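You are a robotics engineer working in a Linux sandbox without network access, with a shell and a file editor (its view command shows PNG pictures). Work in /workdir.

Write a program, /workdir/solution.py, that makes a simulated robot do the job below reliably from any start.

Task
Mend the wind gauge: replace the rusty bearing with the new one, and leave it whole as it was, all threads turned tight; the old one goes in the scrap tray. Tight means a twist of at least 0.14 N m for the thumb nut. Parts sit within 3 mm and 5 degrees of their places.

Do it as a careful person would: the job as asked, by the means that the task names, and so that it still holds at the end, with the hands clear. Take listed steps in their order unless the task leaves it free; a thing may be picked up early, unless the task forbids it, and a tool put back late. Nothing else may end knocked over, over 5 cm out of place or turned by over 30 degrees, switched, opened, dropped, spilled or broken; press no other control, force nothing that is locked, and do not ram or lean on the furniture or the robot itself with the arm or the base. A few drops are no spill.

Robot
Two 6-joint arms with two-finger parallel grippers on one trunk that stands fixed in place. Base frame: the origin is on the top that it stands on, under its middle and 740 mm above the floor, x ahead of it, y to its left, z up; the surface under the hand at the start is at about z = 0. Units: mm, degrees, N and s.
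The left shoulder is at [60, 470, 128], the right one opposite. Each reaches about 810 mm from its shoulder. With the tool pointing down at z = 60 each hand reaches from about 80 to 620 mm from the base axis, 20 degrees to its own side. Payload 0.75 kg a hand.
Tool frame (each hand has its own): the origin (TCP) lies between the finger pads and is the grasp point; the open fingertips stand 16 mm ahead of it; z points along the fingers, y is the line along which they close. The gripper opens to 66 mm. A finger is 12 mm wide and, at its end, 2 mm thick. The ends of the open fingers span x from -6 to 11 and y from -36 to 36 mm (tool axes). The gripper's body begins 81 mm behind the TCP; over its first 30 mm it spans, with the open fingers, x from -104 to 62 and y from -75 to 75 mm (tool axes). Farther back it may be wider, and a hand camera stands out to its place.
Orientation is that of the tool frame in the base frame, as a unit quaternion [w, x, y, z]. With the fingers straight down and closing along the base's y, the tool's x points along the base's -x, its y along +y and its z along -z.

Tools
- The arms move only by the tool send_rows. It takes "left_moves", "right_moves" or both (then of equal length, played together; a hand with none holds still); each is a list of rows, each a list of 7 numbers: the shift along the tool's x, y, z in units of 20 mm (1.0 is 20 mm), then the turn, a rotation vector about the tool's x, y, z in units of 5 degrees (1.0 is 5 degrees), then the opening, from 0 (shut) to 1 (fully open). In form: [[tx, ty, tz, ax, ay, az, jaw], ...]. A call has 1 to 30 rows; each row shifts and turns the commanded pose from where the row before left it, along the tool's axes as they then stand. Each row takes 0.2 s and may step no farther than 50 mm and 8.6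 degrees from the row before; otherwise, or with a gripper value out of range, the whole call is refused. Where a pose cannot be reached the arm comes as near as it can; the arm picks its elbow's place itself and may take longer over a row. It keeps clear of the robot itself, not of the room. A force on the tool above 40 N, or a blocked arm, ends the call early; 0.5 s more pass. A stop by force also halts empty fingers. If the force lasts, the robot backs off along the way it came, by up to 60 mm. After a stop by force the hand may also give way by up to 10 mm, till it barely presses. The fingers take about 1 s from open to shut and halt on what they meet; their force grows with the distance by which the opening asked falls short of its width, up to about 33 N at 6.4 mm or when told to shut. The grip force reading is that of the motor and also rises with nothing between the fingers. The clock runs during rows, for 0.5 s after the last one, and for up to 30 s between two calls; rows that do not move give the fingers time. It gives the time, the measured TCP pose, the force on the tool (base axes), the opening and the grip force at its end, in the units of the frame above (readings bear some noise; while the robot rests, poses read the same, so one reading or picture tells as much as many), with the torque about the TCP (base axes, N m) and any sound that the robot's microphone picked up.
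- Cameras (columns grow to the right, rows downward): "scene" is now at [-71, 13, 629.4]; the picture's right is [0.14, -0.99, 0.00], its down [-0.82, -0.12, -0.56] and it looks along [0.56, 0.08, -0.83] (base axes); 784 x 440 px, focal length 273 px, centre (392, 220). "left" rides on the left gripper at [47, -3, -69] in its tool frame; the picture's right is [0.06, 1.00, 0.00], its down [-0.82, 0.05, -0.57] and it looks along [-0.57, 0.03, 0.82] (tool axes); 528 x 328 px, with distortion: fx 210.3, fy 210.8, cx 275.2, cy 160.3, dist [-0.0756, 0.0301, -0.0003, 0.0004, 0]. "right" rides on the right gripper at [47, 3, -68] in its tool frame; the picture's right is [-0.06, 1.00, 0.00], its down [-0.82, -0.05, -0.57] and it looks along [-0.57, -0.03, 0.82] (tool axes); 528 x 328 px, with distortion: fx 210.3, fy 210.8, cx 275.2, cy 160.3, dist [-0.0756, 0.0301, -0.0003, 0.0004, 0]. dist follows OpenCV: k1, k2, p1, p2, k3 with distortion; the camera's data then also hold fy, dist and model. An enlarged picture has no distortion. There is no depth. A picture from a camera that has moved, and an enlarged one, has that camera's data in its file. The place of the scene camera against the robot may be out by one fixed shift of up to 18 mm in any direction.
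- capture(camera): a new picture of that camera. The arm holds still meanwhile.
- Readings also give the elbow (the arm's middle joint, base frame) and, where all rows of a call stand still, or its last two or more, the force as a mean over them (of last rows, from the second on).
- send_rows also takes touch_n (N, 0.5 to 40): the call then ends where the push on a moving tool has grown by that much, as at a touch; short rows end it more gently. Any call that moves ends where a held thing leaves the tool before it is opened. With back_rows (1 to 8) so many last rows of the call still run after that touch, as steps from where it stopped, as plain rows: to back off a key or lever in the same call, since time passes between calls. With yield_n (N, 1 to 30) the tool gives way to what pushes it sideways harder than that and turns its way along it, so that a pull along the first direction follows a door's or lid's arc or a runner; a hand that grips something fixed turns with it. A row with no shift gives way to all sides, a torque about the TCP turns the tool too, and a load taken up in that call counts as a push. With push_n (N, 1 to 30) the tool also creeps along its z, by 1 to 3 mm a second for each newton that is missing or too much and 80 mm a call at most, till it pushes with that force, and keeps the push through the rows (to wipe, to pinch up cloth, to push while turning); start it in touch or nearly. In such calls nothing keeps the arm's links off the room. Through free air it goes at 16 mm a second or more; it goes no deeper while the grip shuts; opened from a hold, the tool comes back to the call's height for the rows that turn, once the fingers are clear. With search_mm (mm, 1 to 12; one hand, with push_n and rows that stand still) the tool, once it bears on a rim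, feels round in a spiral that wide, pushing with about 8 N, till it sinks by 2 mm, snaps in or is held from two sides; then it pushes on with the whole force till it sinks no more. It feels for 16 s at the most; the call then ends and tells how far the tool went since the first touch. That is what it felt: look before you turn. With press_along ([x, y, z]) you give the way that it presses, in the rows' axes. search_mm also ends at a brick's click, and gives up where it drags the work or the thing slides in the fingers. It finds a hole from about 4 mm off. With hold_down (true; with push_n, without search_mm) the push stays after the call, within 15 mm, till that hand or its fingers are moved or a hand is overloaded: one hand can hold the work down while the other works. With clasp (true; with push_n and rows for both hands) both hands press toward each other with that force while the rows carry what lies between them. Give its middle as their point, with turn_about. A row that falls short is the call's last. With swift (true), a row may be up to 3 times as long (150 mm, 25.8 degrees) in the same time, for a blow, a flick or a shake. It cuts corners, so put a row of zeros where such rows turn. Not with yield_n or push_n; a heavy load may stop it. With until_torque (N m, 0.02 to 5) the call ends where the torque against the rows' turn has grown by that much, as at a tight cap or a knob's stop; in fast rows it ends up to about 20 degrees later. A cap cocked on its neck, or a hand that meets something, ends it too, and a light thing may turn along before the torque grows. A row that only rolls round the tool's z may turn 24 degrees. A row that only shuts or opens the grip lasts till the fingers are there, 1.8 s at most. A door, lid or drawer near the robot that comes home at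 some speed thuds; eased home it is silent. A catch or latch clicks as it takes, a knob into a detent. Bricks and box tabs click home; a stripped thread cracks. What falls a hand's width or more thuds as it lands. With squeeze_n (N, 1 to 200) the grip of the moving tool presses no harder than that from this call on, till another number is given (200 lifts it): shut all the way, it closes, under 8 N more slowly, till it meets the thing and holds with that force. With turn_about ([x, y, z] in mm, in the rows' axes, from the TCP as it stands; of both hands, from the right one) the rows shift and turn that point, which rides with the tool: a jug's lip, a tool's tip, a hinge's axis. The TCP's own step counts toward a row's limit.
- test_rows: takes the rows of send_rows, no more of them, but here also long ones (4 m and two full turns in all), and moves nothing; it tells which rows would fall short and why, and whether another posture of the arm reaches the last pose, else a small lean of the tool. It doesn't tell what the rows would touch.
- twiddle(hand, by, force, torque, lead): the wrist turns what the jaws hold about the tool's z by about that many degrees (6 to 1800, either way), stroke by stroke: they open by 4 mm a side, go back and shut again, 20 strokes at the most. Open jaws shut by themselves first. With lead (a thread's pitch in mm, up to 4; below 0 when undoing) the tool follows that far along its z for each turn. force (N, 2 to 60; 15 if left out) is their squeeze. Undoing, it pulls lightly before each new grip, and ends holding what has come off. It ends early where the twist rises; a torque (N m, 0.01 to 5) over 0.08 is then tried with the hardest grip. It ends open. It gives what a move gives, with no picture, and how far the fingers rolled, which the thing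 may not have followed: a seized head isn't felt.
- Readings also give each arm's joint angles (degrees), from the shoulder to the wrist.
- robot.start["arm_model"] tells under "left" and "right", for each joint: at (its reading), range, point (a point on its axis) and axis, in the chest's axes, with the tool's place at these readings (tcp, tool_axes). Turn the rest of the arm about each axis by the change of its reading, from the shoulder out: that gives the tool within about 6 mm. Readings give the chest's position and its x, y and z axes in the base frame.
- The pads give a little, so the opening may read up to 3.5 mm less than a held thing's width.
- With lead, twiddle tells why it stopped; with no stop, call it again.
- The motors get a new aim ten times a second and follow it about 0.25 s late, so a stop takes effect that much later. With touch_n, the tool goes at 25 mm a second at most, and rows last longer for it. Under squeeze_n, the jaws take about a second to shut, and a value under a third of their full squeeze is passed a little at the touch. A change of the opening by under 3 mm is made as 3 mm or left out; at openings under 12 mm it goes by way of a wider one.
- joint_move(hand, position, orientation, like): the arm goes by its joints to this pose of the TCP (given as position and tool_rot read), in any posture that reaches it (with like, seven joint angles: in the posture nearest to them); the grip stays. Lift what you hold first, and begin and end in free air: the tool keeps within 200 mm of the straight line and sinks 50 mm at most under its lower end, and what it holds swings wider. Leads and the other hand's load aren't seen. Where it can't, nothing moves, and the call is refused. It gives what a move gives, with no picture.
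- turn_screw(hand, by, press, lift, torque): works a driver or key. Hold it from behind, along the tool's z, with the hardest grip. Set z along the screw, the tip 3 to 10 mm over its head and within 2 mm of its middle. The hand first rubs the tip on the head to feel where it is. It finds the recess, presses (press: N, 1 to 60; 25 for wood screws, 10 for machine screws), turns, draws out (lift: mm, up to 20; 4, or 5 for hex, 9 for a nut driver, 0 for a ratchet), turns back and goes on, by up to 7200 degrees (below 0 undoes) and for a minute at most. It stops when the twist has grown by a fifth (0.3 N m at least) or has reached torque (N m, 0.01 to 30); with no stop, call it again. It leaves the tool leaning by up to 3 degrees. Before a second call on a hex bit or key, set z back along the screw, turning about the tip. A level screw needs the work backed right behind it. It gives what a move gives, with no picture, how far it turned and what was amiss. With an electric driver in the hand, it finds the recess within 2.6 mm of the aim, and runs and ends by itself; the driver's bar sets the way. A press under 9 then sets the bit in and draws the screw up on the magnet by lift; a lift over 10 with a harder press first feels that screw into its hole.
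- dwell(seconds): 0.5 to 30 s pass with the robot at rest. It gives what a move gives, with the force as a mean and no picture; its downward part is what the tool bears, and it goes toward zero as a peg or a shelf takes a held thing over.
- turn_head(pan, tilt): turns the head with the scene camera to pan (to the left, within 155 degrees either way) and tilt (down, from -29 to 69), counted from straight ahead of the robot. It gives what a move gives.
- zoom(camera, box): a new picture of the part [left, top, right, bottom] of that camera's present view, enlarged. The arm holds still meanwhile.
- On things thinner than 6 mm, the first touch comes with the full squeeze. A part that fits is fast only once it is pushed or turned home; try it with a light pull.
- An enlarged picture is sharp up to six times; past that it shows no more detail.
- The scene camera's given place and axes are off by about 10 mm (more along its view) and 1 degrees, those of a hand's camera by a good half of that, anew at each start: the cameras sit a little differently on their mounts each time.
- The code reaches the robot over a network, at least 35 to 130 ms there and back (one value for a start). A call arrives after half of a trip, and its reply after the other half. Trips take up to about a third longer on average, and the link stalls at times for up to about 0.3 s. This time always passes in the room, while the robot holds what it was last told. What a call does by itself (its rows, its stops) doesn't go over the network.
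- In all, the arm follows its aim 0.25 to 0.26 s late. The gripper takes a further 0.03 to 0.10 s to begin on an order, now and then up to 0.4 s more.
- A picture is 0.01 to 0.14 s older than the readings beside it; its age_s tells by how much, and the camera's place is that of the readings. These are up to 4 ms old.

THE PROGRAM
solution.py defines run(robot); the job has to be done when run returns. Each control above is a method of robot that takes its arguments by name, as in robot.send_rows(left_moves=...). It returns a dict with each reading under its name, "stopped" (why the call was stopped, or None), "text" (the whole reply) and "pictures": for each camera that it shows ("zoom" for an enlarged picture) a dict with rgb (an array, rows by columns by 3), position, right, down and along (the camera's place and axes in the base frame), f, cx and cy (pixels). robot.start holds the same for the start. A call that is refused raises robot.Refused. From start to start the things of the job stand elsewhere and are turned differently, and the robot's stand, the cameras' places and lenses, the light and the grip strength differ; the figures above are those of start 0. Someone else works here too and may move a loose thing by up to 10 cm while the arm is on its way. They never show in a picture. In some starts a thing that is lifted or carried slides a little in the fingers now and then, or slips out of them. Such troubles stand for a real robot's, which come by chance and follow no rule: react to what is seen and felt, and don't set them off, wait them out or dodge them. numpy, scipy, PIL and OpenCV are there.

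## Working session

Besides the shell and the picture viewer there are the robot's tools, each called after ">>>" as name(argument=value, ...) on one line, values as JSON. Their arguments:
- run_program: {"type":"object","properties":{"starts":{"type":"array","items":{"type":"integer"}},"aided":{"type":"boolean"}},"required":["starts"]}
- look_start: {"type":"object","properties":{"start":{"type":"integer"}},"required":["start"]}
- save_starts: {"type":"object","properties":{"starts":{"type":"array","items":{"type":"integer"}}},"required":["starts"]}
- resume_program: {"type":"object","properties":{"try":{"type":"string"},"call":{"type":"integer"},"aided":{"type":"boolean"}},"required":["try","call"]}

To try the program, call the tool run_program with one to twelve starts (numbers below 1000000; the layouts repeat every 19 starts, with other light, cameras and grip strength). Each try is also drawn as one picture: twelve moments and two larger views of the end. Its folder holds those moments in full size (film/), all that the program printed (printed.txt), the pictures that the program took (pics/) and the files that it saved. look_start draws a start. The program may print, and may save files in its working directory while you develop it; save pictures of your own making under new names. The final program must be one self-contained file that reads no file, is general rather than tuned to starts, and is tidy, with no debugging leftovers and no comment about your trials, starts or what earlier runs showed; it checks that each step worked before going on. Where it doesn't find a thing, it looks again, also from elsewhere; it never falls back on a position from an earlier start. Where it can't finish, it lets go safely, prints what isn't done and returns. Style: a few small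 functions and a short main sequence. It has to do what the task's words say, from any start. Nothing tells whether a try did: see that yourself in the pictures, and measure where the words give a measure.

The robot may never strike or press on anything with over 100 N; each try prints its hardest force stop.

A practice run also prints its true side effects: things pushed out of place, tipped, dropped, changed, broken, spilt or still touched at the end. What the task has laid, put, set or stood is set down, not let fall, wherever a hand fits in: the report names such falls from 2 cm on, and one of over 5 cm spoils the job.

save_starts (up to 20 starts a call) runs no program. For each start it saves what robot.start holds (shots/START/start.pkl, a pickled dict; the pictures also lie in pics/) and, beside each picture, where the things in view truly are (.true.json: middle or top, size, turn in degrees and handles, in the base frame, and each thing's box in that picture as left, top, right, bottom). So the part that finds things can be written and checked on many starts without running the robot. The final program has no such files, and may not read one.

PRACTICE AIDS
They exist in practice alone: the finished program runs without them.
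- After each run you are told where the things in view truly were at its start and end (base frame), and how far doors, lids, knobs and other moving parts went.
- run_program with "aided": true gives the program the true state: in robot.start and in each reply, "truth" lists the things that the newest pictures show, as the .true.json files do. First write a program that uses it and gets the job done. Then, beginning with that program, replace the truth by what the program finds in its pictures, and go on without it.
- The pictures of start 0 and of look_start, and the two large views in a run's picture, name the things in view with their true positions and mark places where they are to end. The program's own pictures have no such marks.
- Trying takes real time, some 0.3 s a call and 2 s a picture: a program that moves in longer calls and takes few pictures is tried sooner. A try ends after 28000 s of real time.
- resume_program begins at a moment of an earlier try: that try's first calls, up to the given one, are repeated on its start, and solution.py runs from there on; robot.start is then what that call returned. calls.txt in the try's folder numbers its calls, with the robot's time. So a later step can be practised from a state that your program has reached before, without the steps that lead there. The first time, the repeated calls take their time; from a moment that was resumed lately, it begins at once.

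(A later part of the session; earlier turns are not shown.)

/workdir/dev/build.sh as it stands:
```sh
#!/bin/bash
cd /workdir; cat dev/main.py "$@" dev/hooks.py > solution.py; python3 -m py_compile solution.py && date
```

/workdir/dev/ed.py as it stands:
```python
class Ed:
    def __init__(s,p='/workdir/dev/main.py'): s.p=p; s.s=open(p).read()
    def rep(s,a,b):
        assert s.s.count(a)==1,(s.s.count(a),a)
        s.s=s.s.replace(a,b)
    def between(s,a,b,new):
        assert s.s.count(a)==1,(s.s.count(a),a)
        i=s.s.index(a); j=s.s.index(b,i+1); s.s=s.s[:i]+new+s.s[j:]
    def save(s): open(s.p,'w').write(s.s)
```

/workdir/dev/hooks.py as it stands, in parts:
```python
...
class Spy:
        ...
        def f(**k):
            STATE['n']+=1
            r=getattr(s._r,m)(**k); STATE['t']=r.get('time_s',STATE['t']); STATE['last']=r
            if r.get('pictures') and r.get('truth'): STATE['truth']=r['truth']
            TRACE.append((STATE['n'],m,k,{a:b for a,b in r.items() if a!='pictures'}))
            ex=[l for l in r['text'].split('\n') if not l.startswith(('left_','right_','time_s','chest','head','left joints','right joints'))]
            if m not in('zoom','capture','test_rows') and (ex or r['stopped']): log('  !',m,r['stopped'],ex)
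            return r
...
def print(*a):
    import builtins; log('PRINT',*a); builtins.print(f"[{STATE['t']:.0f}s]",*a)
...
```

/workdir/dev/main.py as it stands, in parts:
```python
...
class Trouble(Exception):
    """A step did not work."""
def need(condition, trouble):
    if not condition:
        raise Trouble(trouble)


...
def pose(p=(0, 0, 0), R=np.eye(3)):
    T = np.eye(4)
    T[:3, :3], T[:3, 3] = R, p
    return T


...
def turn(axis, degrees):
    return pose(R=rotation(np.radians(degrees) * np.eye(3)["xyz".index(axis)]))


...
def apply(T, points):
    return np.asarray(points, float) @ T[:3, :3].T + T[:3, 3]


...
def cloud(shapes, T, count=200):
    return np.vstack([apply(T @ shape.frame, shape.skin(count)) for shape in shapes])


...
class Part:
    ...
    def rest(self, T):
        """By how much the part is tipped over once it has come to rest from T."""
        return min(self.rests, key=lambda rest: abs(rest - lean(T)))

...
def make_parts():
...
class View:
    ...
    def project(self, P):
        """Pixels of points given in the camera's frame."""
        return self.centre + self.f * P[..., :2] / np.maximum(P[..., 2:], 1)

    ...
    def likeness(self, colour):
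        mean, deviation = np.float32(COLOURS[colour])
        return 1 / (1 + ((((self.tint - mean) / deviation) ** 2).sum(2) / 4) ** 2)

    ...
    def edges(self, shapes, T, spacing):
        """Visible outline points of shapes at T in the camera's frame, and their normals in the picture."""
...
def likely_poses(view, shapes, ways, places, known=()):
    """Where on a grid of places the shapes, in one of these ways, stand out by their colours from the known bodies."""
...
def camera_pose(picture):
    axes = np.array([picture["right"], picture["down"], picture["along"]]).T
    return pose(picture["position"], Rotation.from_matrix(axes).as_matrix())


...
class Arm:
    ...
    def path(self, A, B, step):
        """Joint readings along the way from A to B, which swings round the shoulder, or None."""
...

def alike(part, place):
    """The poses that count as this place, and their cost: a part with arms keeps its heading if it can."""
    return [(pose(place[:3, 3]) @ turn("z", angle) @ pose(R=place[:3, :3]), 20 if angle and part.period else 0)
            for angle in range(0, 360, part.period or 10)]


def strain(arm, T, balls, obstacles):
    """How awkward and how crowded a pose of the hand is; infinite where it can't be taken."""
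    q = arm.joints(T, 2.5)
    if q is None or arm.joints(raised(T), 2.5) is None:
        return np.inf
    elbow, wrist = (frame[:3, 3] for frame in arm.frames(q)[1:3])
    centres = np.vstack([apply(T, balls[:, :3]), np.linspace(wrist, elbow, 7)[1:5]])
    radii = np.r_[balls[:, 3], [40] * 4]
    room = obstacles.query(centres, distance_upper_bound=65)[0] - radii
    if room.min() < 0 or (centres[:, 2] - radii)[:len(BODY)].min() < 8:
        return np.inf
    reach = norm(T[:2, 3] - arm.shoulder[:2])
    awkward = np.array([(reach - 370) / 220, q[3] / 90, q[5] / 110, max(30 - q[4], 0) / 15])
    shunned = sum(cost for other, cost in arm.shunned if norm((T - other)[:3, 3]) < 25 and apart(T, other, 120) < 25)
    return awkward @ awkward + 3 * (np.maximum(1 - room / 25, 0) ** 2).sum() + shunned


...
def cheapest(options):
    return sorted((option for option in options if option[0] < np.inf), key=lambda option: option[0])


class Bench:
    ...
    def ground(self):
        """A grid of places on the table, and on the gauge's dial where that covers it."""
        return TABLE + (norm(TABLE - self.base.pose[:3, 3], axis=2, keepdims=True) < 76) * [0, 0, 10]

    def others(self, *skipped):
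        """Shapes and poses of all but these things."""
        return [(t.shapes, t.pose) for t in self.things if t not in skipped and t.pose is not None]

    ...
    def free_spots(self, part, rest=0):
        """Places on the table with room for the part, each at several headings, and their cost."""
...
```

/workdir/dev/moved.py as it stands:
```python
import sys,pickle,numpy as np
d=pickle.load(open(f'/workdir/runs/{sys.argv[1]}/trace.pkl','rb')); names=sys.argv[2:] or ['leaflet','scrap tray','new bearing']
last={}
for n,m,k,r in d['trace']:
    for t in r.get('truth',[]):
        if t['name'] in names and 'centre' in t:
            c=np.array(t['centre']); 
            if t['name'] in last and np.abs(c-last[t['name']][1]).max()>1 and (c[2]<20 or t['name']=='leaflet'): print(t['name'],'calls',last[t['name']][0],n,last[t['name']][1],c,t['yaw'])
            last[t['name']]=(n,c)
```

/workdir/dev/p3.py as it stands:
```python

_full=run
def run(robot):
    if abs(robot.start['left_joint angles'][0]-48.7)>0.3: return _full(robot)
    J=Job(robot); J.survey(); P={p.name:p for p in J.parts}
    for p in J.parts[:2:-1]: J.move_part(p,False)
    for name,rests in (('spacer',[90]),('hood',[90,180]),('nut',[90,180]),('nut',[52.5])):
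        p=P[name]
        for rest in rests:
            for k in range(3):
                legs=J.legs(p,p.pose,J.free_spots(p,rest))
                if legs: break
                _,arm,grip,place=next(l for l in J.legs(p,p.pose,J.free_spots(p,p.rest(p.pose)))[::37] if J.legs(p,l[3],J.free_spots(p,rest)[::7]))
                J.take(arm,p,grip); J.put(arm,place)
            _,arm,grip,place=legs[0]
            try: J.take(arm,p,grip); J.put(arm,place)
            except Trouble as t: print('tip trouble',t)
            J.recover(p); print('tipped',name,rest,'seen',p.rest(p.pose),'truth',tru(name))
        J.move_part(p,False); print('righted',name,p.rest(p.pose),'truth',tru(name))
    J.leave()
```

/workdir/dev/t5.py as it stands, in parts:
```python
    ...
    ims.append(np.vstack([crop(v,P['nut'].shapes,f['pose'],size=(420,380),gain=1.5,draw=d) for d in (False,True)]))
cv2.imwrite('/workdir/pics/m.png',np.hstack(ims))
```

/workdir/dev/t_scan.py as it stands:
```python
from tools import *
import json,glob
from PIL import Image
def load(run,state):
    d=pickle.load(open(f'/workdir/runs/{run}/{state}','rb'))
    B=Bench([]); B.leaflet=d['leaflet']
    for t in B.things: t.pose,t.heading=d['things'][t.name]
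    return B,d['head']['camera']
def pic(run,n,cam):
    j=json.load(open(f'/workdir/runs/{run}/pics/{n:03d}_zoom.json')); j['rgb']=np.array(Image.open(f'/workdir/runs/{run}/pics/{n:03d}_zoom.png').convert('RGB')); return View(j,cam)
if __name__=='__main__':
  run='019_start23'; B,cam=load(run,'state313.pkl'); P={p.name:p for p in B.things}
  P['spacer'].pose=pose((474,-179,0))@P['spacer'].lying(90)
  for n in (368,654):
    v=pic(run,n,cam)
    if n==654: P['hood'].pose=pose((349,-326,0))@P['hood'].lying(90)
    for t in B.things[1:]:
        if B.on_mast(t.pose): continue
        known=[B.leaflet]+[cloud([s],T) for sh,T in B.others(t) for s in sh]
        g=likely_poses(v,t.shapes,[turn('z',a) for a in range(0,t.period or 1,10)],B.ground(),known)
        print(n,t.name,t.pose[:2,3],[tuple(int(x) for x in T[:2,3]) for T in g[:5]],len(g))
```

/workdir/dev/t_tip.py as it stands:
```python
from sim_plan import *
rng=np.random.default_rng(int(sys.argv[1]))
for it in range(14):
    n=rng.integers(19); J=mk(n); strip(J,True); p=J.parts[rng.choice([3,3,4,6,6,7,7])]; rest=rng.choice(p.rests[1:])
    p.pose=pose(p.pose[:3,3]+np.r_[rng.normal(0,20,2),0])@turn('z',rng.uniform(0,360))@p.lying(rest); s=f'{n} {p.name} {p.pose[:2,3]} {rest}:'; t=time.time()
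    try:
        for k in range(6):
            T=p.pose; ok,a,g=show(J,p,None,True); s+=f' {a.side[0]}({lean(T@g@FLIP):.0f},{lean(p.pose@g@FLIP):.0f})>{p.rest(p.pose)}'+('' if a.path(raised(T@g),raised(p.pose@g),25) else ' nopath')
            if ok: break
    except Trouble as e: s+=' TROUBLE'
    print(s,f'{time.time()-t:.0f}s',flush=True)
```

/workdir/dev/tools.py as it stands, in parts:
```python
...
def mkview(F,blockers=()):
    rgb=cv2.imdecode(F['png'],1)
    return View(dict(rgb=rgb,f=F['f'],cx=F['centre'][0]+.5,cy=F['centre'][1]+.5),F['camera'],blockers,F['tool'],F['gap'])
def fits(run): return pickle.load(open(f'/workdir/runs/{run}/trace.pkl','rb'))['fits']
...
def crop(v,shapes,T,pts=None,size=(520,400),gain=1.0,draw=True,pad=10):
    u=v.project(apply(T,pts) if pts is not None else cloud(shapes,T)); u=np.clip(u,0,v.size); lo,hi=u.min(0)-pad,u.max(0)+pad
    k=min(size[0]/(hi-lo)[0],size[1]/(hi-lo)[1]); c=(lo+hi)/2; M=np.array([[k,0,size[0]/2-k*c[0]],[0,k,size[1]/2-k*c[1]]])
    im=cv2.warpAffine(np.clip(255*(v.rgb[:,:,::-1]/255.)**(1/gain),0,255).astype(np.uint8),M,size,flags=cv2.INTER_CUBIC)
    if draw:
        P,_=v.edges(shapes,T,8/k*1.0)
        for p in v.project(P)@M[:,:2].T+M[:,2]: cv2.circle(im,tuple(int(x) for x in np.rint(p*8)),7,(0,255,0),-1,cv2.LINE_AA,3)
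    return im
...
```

```bash
cd /workdir; L=runs/020_start23/log.txt; grep -E "plan|PRINT|hold|STOP" $L | sed -n '/tipped spacer/,$p' | cut -c1-165; grep -B12 "PRINT Starting" runs/020_start28/log.txt | cut -c1-150; python3 dev/moved.py runs/020_start28 2>&1 | tail -5
```

```text
[489s c322] PRINT tipped spacer 90 seen 90 truth ([382.0, -329.0, 10.0], -10.0, 90)
[510s c326] plan right tilt 50 [ 378.91 -311.91   10.04] -> [ 350. -330.    0.] shunned 0 rest 90->0 cpu 1.3
[533s c342] hold True [ 1.72  0.   -1.7  -0.11  0.68 -0.53] o 19.4 truth ([388.0, -330.0, 214.0], -10.0, 90)
[539s c346] hold True [ 1.85 -0.08 -1.79 -0.28  0.6  -0.53] o 19.4 truth ([353.0, -328.0, 45.0], 12.0, 179)
[647s c401] PRINT righted spacer 0 truth ([357.0, -328.0, 16.0], 12.0, 180)
[681s c412] hold True [-0.29 -0.82  1.34 -0.03  0.2   0.09] o 39.7 truth ([142.0, 208.0, 216.0], -99.0, 1)
[688s c416] hold True [-0.2  -0.5   1.37  0.41  0.15  0.09] o 39.7 truth ([474.0, 90.0, 40.0], 2.0, 0)
[710s c434] hold True [-0.28 -0.44 -0.15  0.9  -0.26  0.06] o 41.4 truth ([474.0, 89.0, 218.0], 1.0, 0)
[715s c438] hold True [-0.35 -0.62 -0.3   0.55 -0.18  0.06] o 41.3 truth ([414.0, 3.0, 41.0], -29.0, 1)
[755s c459] hold True [ 1.05 -0.07  0.89 -0.01  0.15  0.06] o 42.9 truth ([420.0, -3.0, 217.0], -30.0, 1)
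[762s c463] hold True [ 1.2  -0.04  0.87 -0.07  0.18  0.06] o 42.9 truth ([385.0, -239.0, 53.0], 10.0, 89)
[781s c477] PRINT tipped hood 90 seen 90 truth ([394.0, -236.0, 20.0], 12.0, 90)
[811s c490] hold True [-0.62  0.11 -0.49 -0.07 -0.4  -0.37] o 39.7 truth ([393.0, -239.0, 224.0], 11.0, 91)
[819s c494] hold True [-0.66  0.09 -0.53 -0.08 -0.34 -0.37] o 39.7 truth ([386.0, -179.0, 38.0], 28.0, 180)
[839s c508] PRINT tipped hood 180 seen 180 truth ([386.0, -179.0, 38.0], 28.0, 180)
[839s c510] plan right tilt 150 [ 378.61 -177.5    17.89] -> [ 350. -240.   16.] shunned 0 rest 180->180 cpu 2.2
[877s c527] hold True [ 0.86 -0.08 -0.76 -0.47 -0.64  0.04] o 40.3 truth ([386.0, -178.0, 220.0], 26.0, 180)
[884s c531] hold True [ 0.8  -0.12 -0.84 -0.6  -0.46  0.04] o 40.2 truth ([354.0, -241.0, 36.0], -84.0, 180)
[900s c546] plan right tilt 150 [ 348.85 -239.11   18.13] -> [ 440. -330.   16.] shunned 0 rest 180->180 cpu 2.7
[927s c555] hold True [ 0.59 -0.05 -0.79  0.01  0.38 -0.07] o 42.6 truth ([355.0, -238.0, 219.0], -83.0, 180)
[942s c561] hold True [ 0.53 -0.06 -0.86 -0.    0.39 -0.07] o 42.6 truth ([446.0, -327.0, 37.0], -13.0, 179)
[958s c576] plan right tilt 150 [ 439.81 -329.2    17.94] -> [ 350. -240.   16.] shunned 0 rest 180->180 cpu 2.2
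[994s c591] hold True [ 3.99 -0.18  0.87 -0.1   0.32  0.54] o 40.5 truth ([447.0, -323.0, 214.0], -15.0, 179)
[1001s c595] hold True [ 4.01 -0.2   0.83 -0.21  0.18  0.54] o 40.5 truth ([356.0, -239.0, 34.0], -126.0, 180)
[1016s c610] plan right tilt 150 [ 347.59 -240.18   17.98] -> [ 440. -330.   16.] shunned 0 rest 180->180 cpu 2.7
[1044s c619] hold True [-0.56 -0.07 -1.12 -0.04  0.52  0.41] o 42.2 truth ([355.0, -240.0, 223.0], -126.0, 180)
[1059s c625] hold True [-0.61 -0.06 -1.16  0.09  0.55  0.4 ] o 42.2 truth ([445.0, -327.0, 41.0], -65.0, 180)
[1074s c640] plan right tilt 150 [ 438.59 -329.61   18.04] -> [ 350. -240.   16.] shunned 0 rest 180->180 cpu 2.1
[1096s c644] PRINT Starting over: the hood isn't where it was.
[1110s c655] plan right tilt 150 [ 393.73 -416.06   18.03] -> [ 440. -330.   16.] shunned 2 rest 180->180 cpu 2.7
[1140s c667] hold True [ 0.09 -0.06 -0.36  0.18  0.06  0.21] o 41.3 truth ([401.0, -415.0, 223.0], -60.0, 180)
[1145s c671] hold True [-0.   -0.08 -0.4   0.23  0.07  0.21] o 41.1 truth ([447.0, -330.0, 36.0], 10.0, 179)
[1162s c686] plan right tilt 135 [ 438.36 -329.5    17.98] -> [ 380. -240.   16.] shunned 2 rest 180->180 cpu 2.6
[1199s c701] hold True [-0.99  0.05 -1.07 -0.3  -0.98  0.08] o 42.1 truth ([445.0, -327.0, 219.0], 11.0, 179)
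[1205s c705] hold True [-0.97  0.04 -1.07 -0.2  -1.14  0.08] o 42.1 truth ([386.0, -237.0, 36.0], -69.0, 179)
[1223s c721] plan right tilt 150 [ 379.25 -238.81   18.07] -> [ 350. -210.   16.] shunned 2 rest 180->180 cpu 2.6
[1255s c731] hold True [-0.09  0.08 -0.18 -0.08 -0.28  0.2 ] o 39.7 truth ([386.0, -236.0, 220.0], -69.0, 180)
[1262s c735] hold True [-0.15  0.06 -0.23 -0.1  -0.26  0.2 ] o 39.7 truth ([356.0, -209.0, 37.0], -169.0, 180)
[1278s c750] plan right tilt 150 [ 348.94 -211.2    18.18] -> [ 440. -330.   16.] shunned 2 rest 180->180 cpu 2.8
[1309s c764] hold True [ 0.68 -0.03  1.37  0.26  0.67  0.14] o 41.9 truth ([355.0, -207.0, 219.0], -167.0, 180)
[1314s c768] hold True [ 0.66 -0.02  1.42  0.43  0.58  0.14] o 41.9 truth ([445.0, -329.0, 35.0], 172.0, 180)
[1330s c783] plan right tilt 135 [ 438.48 -328.96   17.98] -> [ 380. -240.   16.] shunned 2 rest 180->180 cpu 2.6
[1362s c793] hold True [ 0.11  0.06  0.82 -0.27 -1.06 -0.1 ] o 42.2 truth ([445.0, -325.0, 220.0], 172.0, 180)
[1368s c797] hold True [ 0.09  0.09  0.79 -0.26 -1.07 -0.1 ] o 42.2 truth ([386.0, -238.0, 38.0], 92.0, 179)
[1386s c813] plan right tilt 150 [ 378.63 -239.45   18.11] -> [ 350. -210.   16.] shunned 2 rest 180->180 cpu 2.6
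[1422s c828] hold True [-0.42  0.08  0.96 -0.21 -0.45 -0.05] o 42.9 truth ([386.0, -243.0, 217.0], 91.0, 180)
[1429s c832] hold True [-0.49  0.03  0.9  -0.36 -0.39 -0.05] o 42.9 truth ([355.0, -209.0, 37.0], -9.0, 180)
[1445s c847] plan right tilt 150 [ 348.44 -210.74   18.24] -> [ 440. -330.   16.] shunned 2 rest 180->180 cpu 2.7
[1475s c859] hold True [ 0.18 -0.02  0.63  0.38  0.57  0.09] o 42.2 truth ([357.0, -205.0, 220.0], -9.0, 180)
[1480s c863] hold True [ 0.18 -0.01  0.68  0.52  0.54  0.09] o 42.2 truth ([443.0, -323.0, 40.0], -29.0, 179)
[1485s c868] PRINT line 1443, in run
[624s c437]   fit110 blue+white+steel+orange+brass+ q=0.74 c=0.76 d=[ 0.35 -0.26  0.09  0.04 -0.03 -0.02] |z|=0.7
[624s c438]   fit111 black q=0.83 c=0.80 d=[ 0.05 -0.22 -0.22  0.   -0.    0.92] |z|=0.4
[624s c438] done rotor [328.11 -34.35 141.78] 30.7 truth ([324.0, -55.0, 162.0], -89.0, 0)
[624s c438] ==== hood home
[624s c440] plan right tilt 10 [ 170.81 -118.05    0.37] -> [327.95 -34.18 166.  ] shunned 0 rest 0->0 cpu 0.1
[624s c440] > reach_for right hood
[628s c441]   move r [ 58.3 515.6 230.  -12.7  11.   -0.2] miss [-0.41 -0.12  3.7 ] 0.4deg F [ -7.8 -11.3  -7.4] o65.7 
[630s c442]   move r [ 72.6 368.3 230.  -32.6  10.   -0. ] miss [ 0.96 -0.    0.42] 0.3deg F [4.2 7.8 2.9] o65.7 
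[632s c443]   move r [ 72.6 368.3  69.7 -32.6  10.   -0. ] miss [-0.49 -0.79  0.27] 0.2deg F [0.3 0.5 3.2] o65.7 
[632s c444]   fit112 yellow q=0.90 c=0.77 d=[-0.28  0.67 -0.74  0.    0.   -0.  ] |z|=0.4
[634s c445]   move r [ 72.6 369.   41.  -32.6  10.    0. ] miss [-0.29 -0.63  0.36] 0.2deg F [0.5 1.  3.8] o65.7 
[634s c446]   fit113 yellow q=0.01 c=0.05 d=[ 0.11  0.08  0.06 -0.    0.   -0.  ] |z|=0.1
[634s c446] PRINT Starting over: the hood isn't where it was.
Traceback (most recent call last):
  File "/workdir/dev/moved.py", line 2, in <module>
    d=pickle.load(open(f'/workdir/runs/{sys.argv[1]}/trace.pkl','rb')); names=sys.argv[2:] or ['leaflet','scrap tray','new bearing']
                  ~~~~^^^^^^^^^^^^^^^^^^^^^^^^^^^^^^^^^^^^^^^^^^^^^^^
FileNotFoundError: [Errno 2] No such file or directory: '/workdir/runs/runs/020_start28/trace.pkl'
```

```bash
cd /workdir; L=runs/020_start23/log.txt; awk '/\[539s c346\]/,/righted spacer/' $L | awk '/fit/{ if ($5=="q=0.5"||substr($5,3)+0>0.36) print; next} {print}' | cut -c1-130 | head -60
```

```text
[539s c346]   fit255 white q=0.85 c=0.23 d=[ 0.13 -0.08 -0.09 -0.16 -0.08 -0.  ] |z|=0.3
[539s c346] hold True [ 1.85 -0.08 -1.79 -0.28  0.6  -0.53] o 19.4 truth ([353.0, -328.0, 45.0], 12.0, 179)
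[540s c347]   move r [ 27.5 329.2  37.9  52.7 -50.6  -0.4] miss [ 0.51  0.03 -0.07] 0.3deg F [1.4 0.8 3.8] o19.4 
[540s c347] > lower right 
[542s c348]   move r [ 27.5 329.2  25.4  52.7 -50.6  -0.4] miss [0.31 0.41 2.22] 0.1deg F [-1.4 -1.8  7.9] o19.4 
[542s c348] > let_go right 
[544s c350]   move r [ 27.7 329.6  64.8  52.6 -50.4  -0.3] miss [1.17 2.21 1.25] 0.6deg F [ 0.8 -1.6 -5.1] o32.3 
[544s c351]   fit256 white q=0.92 c=0.37 d=[-0.54  0.39  0.14  0.   -0.    0.  ] |z|=0.2
[544s c351] > recover spacer
[544s c351] > free_hand right
[547s c352]   move r [ 27.9 331.6 230.   51.6 -50.1  -0.7] miss [ 1.82  1.8  -0.94] 0.3deg F [ 0.4 -1.  -4.6] o32.3 
[555s c354] > free_hand left
[555s c354] > locate spacer
[574s c362]   move l [-59.4 308.2 325.    0.   10.   -0. ] miss [-2.53 -0.31  0.41] 0.2deg F [-2.5  6.8 -6.2] o32.3 
[590s c370]   move l [-52.5 382.4 280.  -56.9   0.    0. ] miss [ 0.34  0.42 -1.11] 0.4deg F [-7.4  6.9 -4.9] o32.3 
[606s c378]   move l [-63.5 359.9 280.   54.1  10.   -0. ] miss [ 1.29  0.29 -1.27] 0.5deg F [ 0.7  2.2 -3. ] o32.3 
[606s c380]   fit404 white q=0.39 c=0.30 d=[-2.08 -4.57 -0.02  0.    0.   -0.  ] |z|=3.3
[633s c388]   move r [ 66.5 457.5 325.    3.4  10.    0. ] miss [ 0.79  0.91 -1.29] 0.5deg F [ -5.6 -11.9  -8.5] o32.3 
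[647s c396]   move r [ 67.5 460.3 280.  -47.6  -0.    0. ] miss [ 0.86 -0.11 -1.15] 0.1deg F [-1.4 -2.1 -0.2] o32.3 
[647s c398]   fit502 white q=0.91 c=0.59 d=[ 0.09 -0.56  0.84  0.    0.   -0.  ] |z|=0.4
[647s c398]   fit505 white q=0.56 c=0.54 d=[ -1.39  -9.73  -2.85 -28.23  -0.     0.  ] |z|=2.3
[647s c398]   fit506 white q=0.57 c=0.55 d=[-1.71  6.27 -3.94 16.77 -0.    0.  ] |z|=1.7
[647s c398]   fit507 white q=0.39 c=0.65 d=[  0.    -0.84  -7.19 -28.87  -0.     0.  ] |z|=1.9
[647s c398]   fit509 white q=0.56 c=0.65 d=[ -1.68  -5.6    6.41 -28.24  -0.     0.  ] |z|=2.2
[647s c398]   fit510 white q=0.57 c=0.67 d=[-1.84  3.    5.17 16.75  0.   -0.  ] |z|=1.6
[647s c398] > locate tray
[647s c401]   fit512 red q=0.59 c=0.79 d=[ 8.39 14.09 -2.41 -0.   -0.    9.97] |z|=3.2
[647s c401] done spacer [ 348.09 -330.56    0.84] -0.0 truth ([357.0, -328.0, 16.0], 12.0, 180)
[647s c401] PRINT righted spacer 0 truth ([357.0, -328.0, 16.0], 12.0, 180)
```

```bash
cd /workdir/dev; cat > t6.py <<'EOF'
from t_scan import *
run='020_start23'; B,cam=load(run,'state322.pkl'); P={p.name:p for p in B.things}; t=P['spacer']
ns=[int(f[-13:-10]) for f in sorted(glob.glob(f'/workdir/runs/{run}/pics/???_zoom.json')) if json.load(open(f))['position'][2]>600 and json.load(open(f))['f']<420]
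print(ns); ims=[]
for n in ns[6:10]:
    v=pic(run,n,cam); known=[B.leaflet,*B.fixtures]+[cloud([s],T) for sh,T in B.others(t) for s in sh]
    g=likely_poses(v,t.shapes,[np.eye(4)],B.ground(),known); print(n,[tuple(int(x) for x in T[:2,3]) for T in g[:12]])
    im=v.rgb[:,:,::-1].copy()
    for k,T in enumerate(g[:8]): u=v.project(apply(inv(cam),T[:3,3])); cv2.putText(im,str(k),tuple(int(x) for x in u),0,0.5,(0,255,0))
    ims.append(np.hstack([im,cv2.cvtColor((v.likeness('white')*255).astype(np.uint8),8)]))
cv2.imwrite('/workdir/pics/m.png',np.vstack(ims[1:3]))
EOF
python3 t6.py
```

```text
[8, 10, 11, 13, 36, 54, 331, 363, 400, 447, 524, 526, 557, 559, 594, 596, 625, 627, 660, 662, 691, 693, 707, 709, 739, 741, 775, 777, 805, 807, 838, 840, 869, 871, 904, 906]
331 [(-24, 558), (-30, 360), (-30, -360), (-30, -96), (-30, 90), (156, 558), (-30, 198), (-30, 246), (156, -540), (-30, -258), (-30, -216), (138, 324)]
363 [(-24, 558), (-30, 354), (-30, -360), (-30, -96), (-30, 90), (54, 120), (156, 552), (102, 156), (156, -540), (42, 324), (-30, -258), (-30, 216)]
400 [(-24, 558), (-30, 360), (-30, -360), (-30, 90), (-30, -96), (156, 558), (-30, 204), (-30, 240), (156, -540), (-30, -258), (138, 324), (-30, -210)]
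447 [(-24, 558), (-30, 354), (-30, -360), (-30, 96), (-30, -96), (156, 540), (54, -144), (42, -324), (-30, 210), (-30, 258), (138, 324), (156, -540)]
```

View /workdir/pics/m.png

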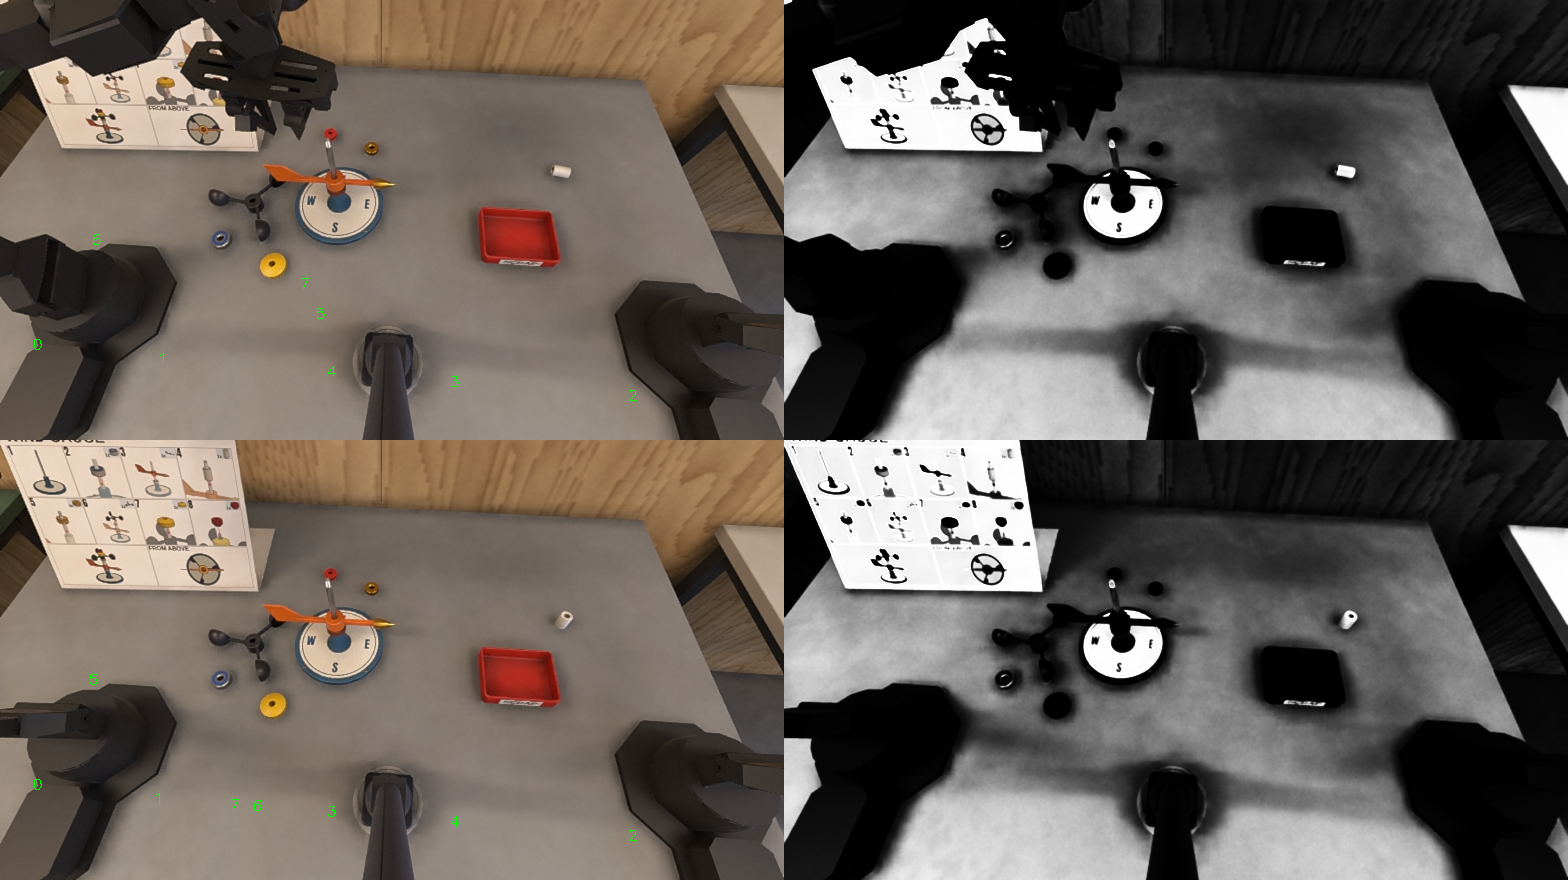

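```bash
cd /workdir; python3 - <<'EOF'
import sys; sys.path.insert(0,'dev')
from ed import Ed
e=Ed()
e.rep("known = [self.leaflet, *self.fixtures] + [cloud","known = [self.leaflet] + [cloud")
e.rep('''        legs = self.legs(part, part.pose, goals)
        if not legs:
            stops = {tuple(leg[3][:2, 2:].round().flat): leg for leg in self.legs(part, part.pose, self.free_spots(part, rest))[::-1]}
            legs = next(([leg] for leg in cheapest(stops.values()) if self.legs(part, leg[3], goals)), [])
        need(legs, f"there is no way to move the {part.name}")
        return legs[0][1:]
''','''        for part.pose, _ in alike(part, part.pose)[::4] if rest == 180 else [(part.pose, 0)]:
            for _, *leg in self.legs(part, part.pose, goals):
                return leg
        stops = {tuple(leg[3][:2, 2:].round().flat): leg for leg in self.legs(part, part.pose, self.free_spots(part, rest))[::-1]}
        for _, arm, grip, stop in cheapest(stops.values()):
            if self.legs(part, stop, goals):
                return arm, grip, stop
        raise Trouble(f"there is no way to move the {part.name}")
''')
e.save()
EOF
cd dev; sed -i 's/known=\[B.leaflet,\*B.fixtures\]/known=[B.leaflet]/' t6.py; python3 t6.py | cut -c1-120; python3 t_tip.py 2 | cut -c1-110
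```

```text
[8, 10, 11, 13, 36, 54, 331, 363, 400, 447, 524, 526, 557, 559, 594, 596, 625, 627, 660, 662, 691, 693, 707, 709, 739, 7
331 [(-24, 558), (372, -330), (-30, 360), (-30, -360), (-30, 96), (-30, -96), (156, 558), (-30, 198), (-30, 246), (156, 
363 [(-24, 558), (372, -330), (-30, 354), (-30, -360), (-30, 96), (-30, -96), (156, 552), (156, -540), (42, 324), (-30, 
400 [(-24, 558), (354, -330), (-30, 360), (-30, -360), (-30, 90), (-30, -96), (156, 558), (-30, 138), (-30, 204), (-30, 
447 [(-24, 558), (354, -330), (-30, 354), (-30, -360), (-30, 96), (-30, -96), (156, 540), (42, -324), (-30, 210), (-30, 
15 spacer [206. 253.] 90: l(45,45)>0 1s
6 hood [313.  45.] 180: l(40,50)>90 nopath l(20,20)>90 nopath r(50,40)>0 4s
13 spacer [174.  77.] 90: l(10,10)>90 l(40,50)>0 2s
12 hood [149. 208.] 180: l(40,50)>90 l(30,30)>90 l(40,50)>0 3s
16 hood [ 395. -313.] 159: r(19,50)>90 r(45,45)>0 2s
7 hood [148. 190.] 180: l(40,50)>90 l(35,35)>90 l(40,50)>0 3s
4 hood [405. 117.] 159: l(29,40)>90 l(45,45)>0 1s
13 hood [312. 374.] 180: l(45,45)>90 r(50,40)>0 nopath 2s
8 bush [133.  82.] 90: r(40,50)>0 1s
4 hood [479. 135.] 159: l(39,30)>90 l(15,15)>90 l(45,45)>0 3s
16 spacer [186. 130.] 90: l(40,50)>0 1s
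13 spacer [178. 106.] 90: l(10,10)>90 l(40,50)>0 2s
1 spacer [329. 154.] 90: l(5,5)>90 r(50,40)>0 2s
17 nut [262. 345.] 90.0: l(45,45)>0 1s
```

```bash
cd /workdir; python3 - <<'EOF'
import sys; sys.path.insert(0,'dev')
from ed import Ed
e=Ed()
e.between('def alike(','def strain(','''def alike(part, place):
    """The poses that count as this place, and their cost: where the heading shows, it is kept if it can be."""
    cost = 20 if part.period or part.rest(place) % 180 else 0
    return [(pose(place[:3, 3]) @ turn("z", angle) @ pose(R=place[:3, :3]), cost if angle else 0)
            for angle in range(0, 360, part.period or 10)]


''')
e.save()
p=Ed('/workdir/dev/p3.py'); p.rep("(('spacer',[90]),('hood',[90,180]),('nut',[90,180]),('nut',[52.5]))","(('nut',[90,180]),('hood',[90,180]),('nut',[52.5]))"); p.rep("J.parts[:2:-1]","J.parts[:5:-1]"); p.save()
EOF
dev/build.sh dev/p3.py
```

```text
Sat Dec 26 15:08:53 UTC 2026
```

>>> run_program(starts=[23,26], aided=true)

```text
start 23: the program ran to its end; ended at 552 s after 298 calls; force stops 0; side effects: none; picture: runs/021_start23/film.png
truly, at the start (base frame, mm): new bearing middle [185.0, 314.0, 7.0], turned -170.0 degrees; wind vane middle [276.0, 116.0, 97.0], turned -90.0 degrees; long spacer middle [276.0, 110.0, 114.0], turned -90.0 degrees; brass bush middle [276.0, 110.0, 136.0], turned -90.0 degrees; cup rotor middle [274.0, 95.0, 162.0], turned -90.0 degrees; rain hood middle [276.0, 110.0, 174.0], turned -90.0 degrees; thumb nut middle [276.0, 110.0, 192.0], turned -90.0 degrees; rusty bearing middle [276.0, 110.0, 67.0], turned -90.0 degrees; scrap tray top [226.0, -220.0, 4.0], turned -90.0 degrees; scrap tray middle [226.0, -220.0, 15.0], turned -90.0 degrees; leaflet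 middle [478.0, 513.0, 133.0], turned -87.0 degrees
truly, at the end (base frame, mm): new bearing middle [185.0, 314.0, 7.0], turned -170.0 degrees; wind vane middle [276.0, 116.0, 97.0], turned -90.0 degrees; long spacer middle [276.0, 110.0, 114.0], turned -90.0 degrees; brass bush middle [276.0, 110.0, 136.0], turned -90.0 degrees; cup rotor middle [274.0, 95.0, 162.0], turned -90.0 degrees; rain hood middle [402.0, 6.0, 8.0], turned -50.0 degrees; thumb nut middle [384.0, -178.0, 9.0], turned 153.0 degrees; rusty bearing middle [276.0, 110.0, 67.0], turned -90.0 degrees; scrap tray top [226.0, -220.0, 4.0], turned -90.0 degrees; leaflet middle [478.0, 513.0, 133.0], turned -87.0 degrees; scrap tray middle [226.0, -220.0, 15.0], turned -90.0 degrees
[366s] tipped nut 90 seen 90 truth ([414.0, 58.0, 13.0], -30.0, 90)
[469s] tipped nut 180 seen 0 truth ([384.0, -178.0, 9.0], 153.0, 180)
[469s] righted nut 0 truth ([384.0, -178.0, 9.0], 153.0, 180)
[532s] tip trouble the hood isn't where it was
[546s] tipped hood 90 seen 0 truth ([402.0, 6.0, 8.0], -50.0, 0)
[546s] Traceback (most recent call last):
  File "solution.py", line 1446, in run
    try: _run(Spy(robot))
         ~~~~^^^^^^^^^^^^
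  File "solution.py", line 1343, in run
    _,arm,grip,place=next(l for l in J.legs(p,p.pose,J.free_spots(p,p.rest(p.pose)))[::37] if J.legs(p,l[3],J.free_spots(p,rest)[::7]))
                     ~~~~^^^^^^^^^^^^^^^^^^^^^^^^^^^^^^^^^^^^^^^^^^^^^^^^^^^^^^^^^^^^^^^^^^^^^^^^^^^^^^^^^^^^^^^^^^^^^^^^^^^^^^^^^^^^^^
StopIteration

start 26: the program ran to its end; ended at 1009 s after 696 calls; force stops 0; side effects: none; picture: runs/021_start26/film.png
truly, at the start (base frame, mm): new bearing middle [169.0, 380.0, 7.0], turned -35.0 degrees; wind vane middle [226.0, 66.0, 97.0], turned -90.0 degrees; long spacer middle [226.0, 60.0, 114.0], turned -90.0 degrees; brass bush middle [226.0, 60.0, 136.0], turned -90.0 degrees; cup rotor middle [224.0, 45.0, 162.0], turned -90.0 degrees; rain hood middle [226.0, 60.0, 174.0], turned -90.0 degrees; thumb nut middle [226.0, 60.0, 192.0], turned -90.0 degrees; rusty bearing middle [226.0, 60.0, 67.0], turned -90.0 degrees; scrap tray top [176.0, -270.0, 4.0], turned -90.0 degrees; leaflet middle [419.0, 496.0, 133.0], turned -80.0 degrees; scrap tray middle [176.0, -270.0, 15.0], turned -90.0 degrees
truly, at the end (base frame, mm): new bearing middle [227.0, 60.0, 67.0], turned 32.0 degrees; wind vane middle [226.0, 66.0, 97.0], turned -91.0 degrees; long spacer middle [227.0, 60.0, 114.0], turned -95.0 degrees; brass bush middle [226.0, 60.0, 136.0], turned -94.0 degrees; cup rotor middle [224.0, 44.0, 162.0], turned -90.0 degrees; rain hood middle [226.0, 59.0, 174.0], turned -21.0 degrees; thumb nut middle [226.0, 60.0, 192.0], turned 132.0 degrees; rusty bearing middle [177.0, -270.0, 11.0], turned 11.0 degrees; scrap tray top [176.0, -270.0, 4.0], turned -90.0 degrees; leaflet middle [419.0, 496.0, 133.0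], turned -80.0 degrees; scrap tray middle [176.0, -270.0, 15.0], turned -90.0 degrees
[471s] Starting over: the left arm was stopped.
[997s] The wind gauge is mended.
```

```bash
cd /workdir; grep -B14 -A14 "PRINT Starting" runs/021_start26/log.txt | cut -c1-170; L=runs/021_start23/log.txt; grep -B36 "PRINT tipped nut 180" $L | cut -c1-100 | awk '{print $3,$4,$5,$6}' | tr '\n' ';'; grep -B6 -A3 "PRINT tip trouble" $L | cut -c1-150
```

```text
[454s c302]   move l [-64.7 193.7  16.4   5.2 -19.6   0.3] miss [-0.21  0.77  2.48] 0.3deg F [-1.6 -1.1  9.8] o33.8 
[454s c302] > let_go left 
[457s c304]   move l [-64.5 192.8  57.5   5.1 -19.7   0. ] miss [ 1.77 -2.37  3.14] 1.0deg F [-1.4  0.2 -6.3] o44.9 
[457s c305]   fit80 steel+seal q=0.62 c=0.84 d=[-0.85  0.64  0.15  0.   -0.    0.  ] |z|=0.4
[457s c307] plan left tilt 30 [139.42 300.89   0.15] -> [225.48  65.53  60.  ] shunned 1 rest 0->0 cpu 0.1
[457s c307] > reach_for left new bearing
[460s c308]   move l [-64.3 195.7 230.    5.  -18.8   0.1] miss [0.67 1.08 1.36] 0.3deg F [-1.5  0.7 -5.3] o58.8 
[465s c309]   move l [-63.9 186.1 230.  -76.1  30.    0. ] miss [ 1.54  0.83 -1.24] 0.8deg F [-6.2  0.9 -4.4] o58.8 
[468s c310]   move l [-63.9 186.1  70.8 -76.1  30.    0. ] miss [ 1.86 -0.2   1.5 ] 0.4deg F [ 1.3 -0.6  4.1] o58.8 
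[468s c311]   fit81 steel+seal q=0.73 c=0.77 d=[-1.74 -0.04  0.65 -0.   -0.    0.  ] |z|=0.4
[470s c312]   move l [-64.3 184.9  43.4 -75.7  30.    0. ] miss [-1.68 -0.67 -0.4 ] 0.7deg F [2.2 0.9 4.4] o58.8 
[470s c313]   fit82 steel+seal q=0.77 c=0.70 d=[-0.18 -0.19  0.28 -0.    0.   -0.  ] |z|=0.2
[471s c314]   ! send_rows None ["left hand out of reach, approached as far as the arm can: row 2 (row 2: the arm would meet the robot's body; short by 6.0 mm and 0.0 degr
[471s c314]   move l [-64.4 184.9  21.7 -75.6  30.    0. ] miss [-0.32  0.23  5.54] 0.6deg F [ 0.8 -1.8  3.1] o58.8 STOPPED
[471s c314] PRINT Starting over: the left arm was stopped.
[471s c314] > recover new bearing
[471s c314] > free_hand left
[474s c315]   move l [-64.4 184.6 230.  -76.1  29.7   0.4] miss [ 2.24  0.24 -1.94] 1.5deg F [-0.5 -0.7 -4.7] o58.8 
[484s c318] > free_hand right
[484s c318] > locate new bearing
[484s c320]   fit83 steel+seal q=0.24 c=0.50 d=[-3.24  0.42 -1.68  0.    0.    0.  ] |z|=2.4
[484s c320]   fit84 steel+seal q=0.14 c=0.07 d=[ 1.27 -0.26  0.82  0.   -0.   -0.  ] |z|=1.0
[484s c320]   fit85 steel+seal q=0.14 c=0.07 d=[-0.36  0.01 -0.22  0.    0.    0.  ] |z|=0.3
[484s c320]   fit86 steel+seal q=0.10 c=0.07 d=[-1.31 -0.84 -1.07  0.   -0.   -0.  ] |z|=1.3
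[484s c321]   fit87 steel+seal q=0.68 c=0.84 d=[ 1.53  1.66  0.77  0.   -0.    0.  ] |z|=0.5
[484s c321]   fit88 steel+seal q=0.28 c=1.00 d=[ -0.1    1.84   0.26 -21.9    0.     0.  ] |z|=1.1
[484s c321]   fit89 steel+seal q=0.28 c=1.00 d=[-0.31 -0.77  3.29 -3.29  0.   -0.  ] |z|=0.6
[484s c321]   fit90 steel+seal q=0.31 c=1.00 d=[-0.08 -1.36  1.89  8.97 -0.   -0.  ] |z|=0.6
[484s c321]   fit91 steel+seal q=0.16 c=0.19 d=[ -0.4    1.13  -9.65 -45.58  -0.     0.  ] |z|=2.8
> hover right ;move r [ 41.5;move r [ 41.5;fit176 red q=0.74 c=0.31;hold True [-0.58 -0.03;move r [ 41.5;> lower right ;move r [ 41.5;> let_go right ;move r [ 41.6;fit177 red q=0.63 c=0.52;> recover nut ;> free_hand right ;move r [ 41.6;> free_hand left ;> locate nut ;fit178 red q=0.77 c=0.85;fit179 red q=0.39 c=0.86;fit180 red q=0.39 c=0.91;fit181 red q=0.50 c=0.85;fit182 red q=0.40 c=0.84;fit183 red q=0.45 c=0.84;fit184 red q=0.53 c=0.85;fit185 red q=0.42 c=0.88;fit186 red q=0.34 c=0.84;fit187 red q=0.38 c=0.92;fit188 red q=0.36 c=0.86;fit189 red q=0.38 c=0.91;fit190 red q=0.41 c=0.88;fit191 red q=0.36 c=0.87;fit192 red q=0.38 c=0.87;fit193 red q=0.37 c=0.87;fit194 red q=0.39 c=0.89;fit195 red q=0.76 c=0.90;> locate tray ;fit196 red q=0.57 c=0.79;PRINT tipped nut 180;[510s c283]   fit201 yellow q=0.89 c=0.75 d=[ 0.15 -1.08 -1.2  -0.    0.   -0.  ] |z|=0.7
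[510s c283] > reach_for right hood
[514s c284]   move l [-49.6 539.2 230.   -0.5  10.7  -0.3] miss [-0.5   1.47  3.03] 0.4deg F [-12.5  13.5  -8.7] o53.8 
[530s c288]   move r [ 56.6 630.  230.  -16.6  40.   -0. ] miss [-0.7  -0.8  -6.55] 1.1deg F [ -6.9 -11.9  -4.7] o65.9 
[532s c289]   move r [ 56.6 630.   68.4 -16.6  40.   -0. ] miss [ 0.59 -0.33 -1.87] 0.5deg F [1.  1.3 3.4] o65.9 
[532s c290]   fit202 yellow q=0.12 c=0.07 d=[-6.14 -6.66 -0.67  0.    0.   -0.  ] |z|=1.5
[532s c290] PRINT tip trouble the hood isn't where it was
[532s c290] > recover hood
[532s c290] > free_hand right
[535s c291]   move r [ 56.5 630.1 230.  -16.3  39.5  -0.1] miss [-2.68 -0.36  1.32] 0.6deg F [ -8.  -13.5  -6. ] o65.9 
```

```bash
cd /workdir/dev; cat > t5.py <<'EOF'
from tools import *
P={p.name:p for p in make_parts()}; ims=[]
F=fits('021_start23')
for k in (178,195,177,176):
    f=F[k]; v=mkview(f); print(f['k'],f['q'],len(v.edges(P['nut'].shapes,f['pose'],4)[0]))
    ims.append(np.vstack([crop(v,P['nut'].shapes,f['pose'],size=(400,360),gain=1.5,draw=d) for d in (False,True)]))
cv2.imwrite('/workdir/pics/m.png',np.hstack(ims))
EOF
python3 t5.py
```

```text
178 0.7741412 204
195 0.7644535 203
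177 0.628968 398
176 0.73995084 381
```

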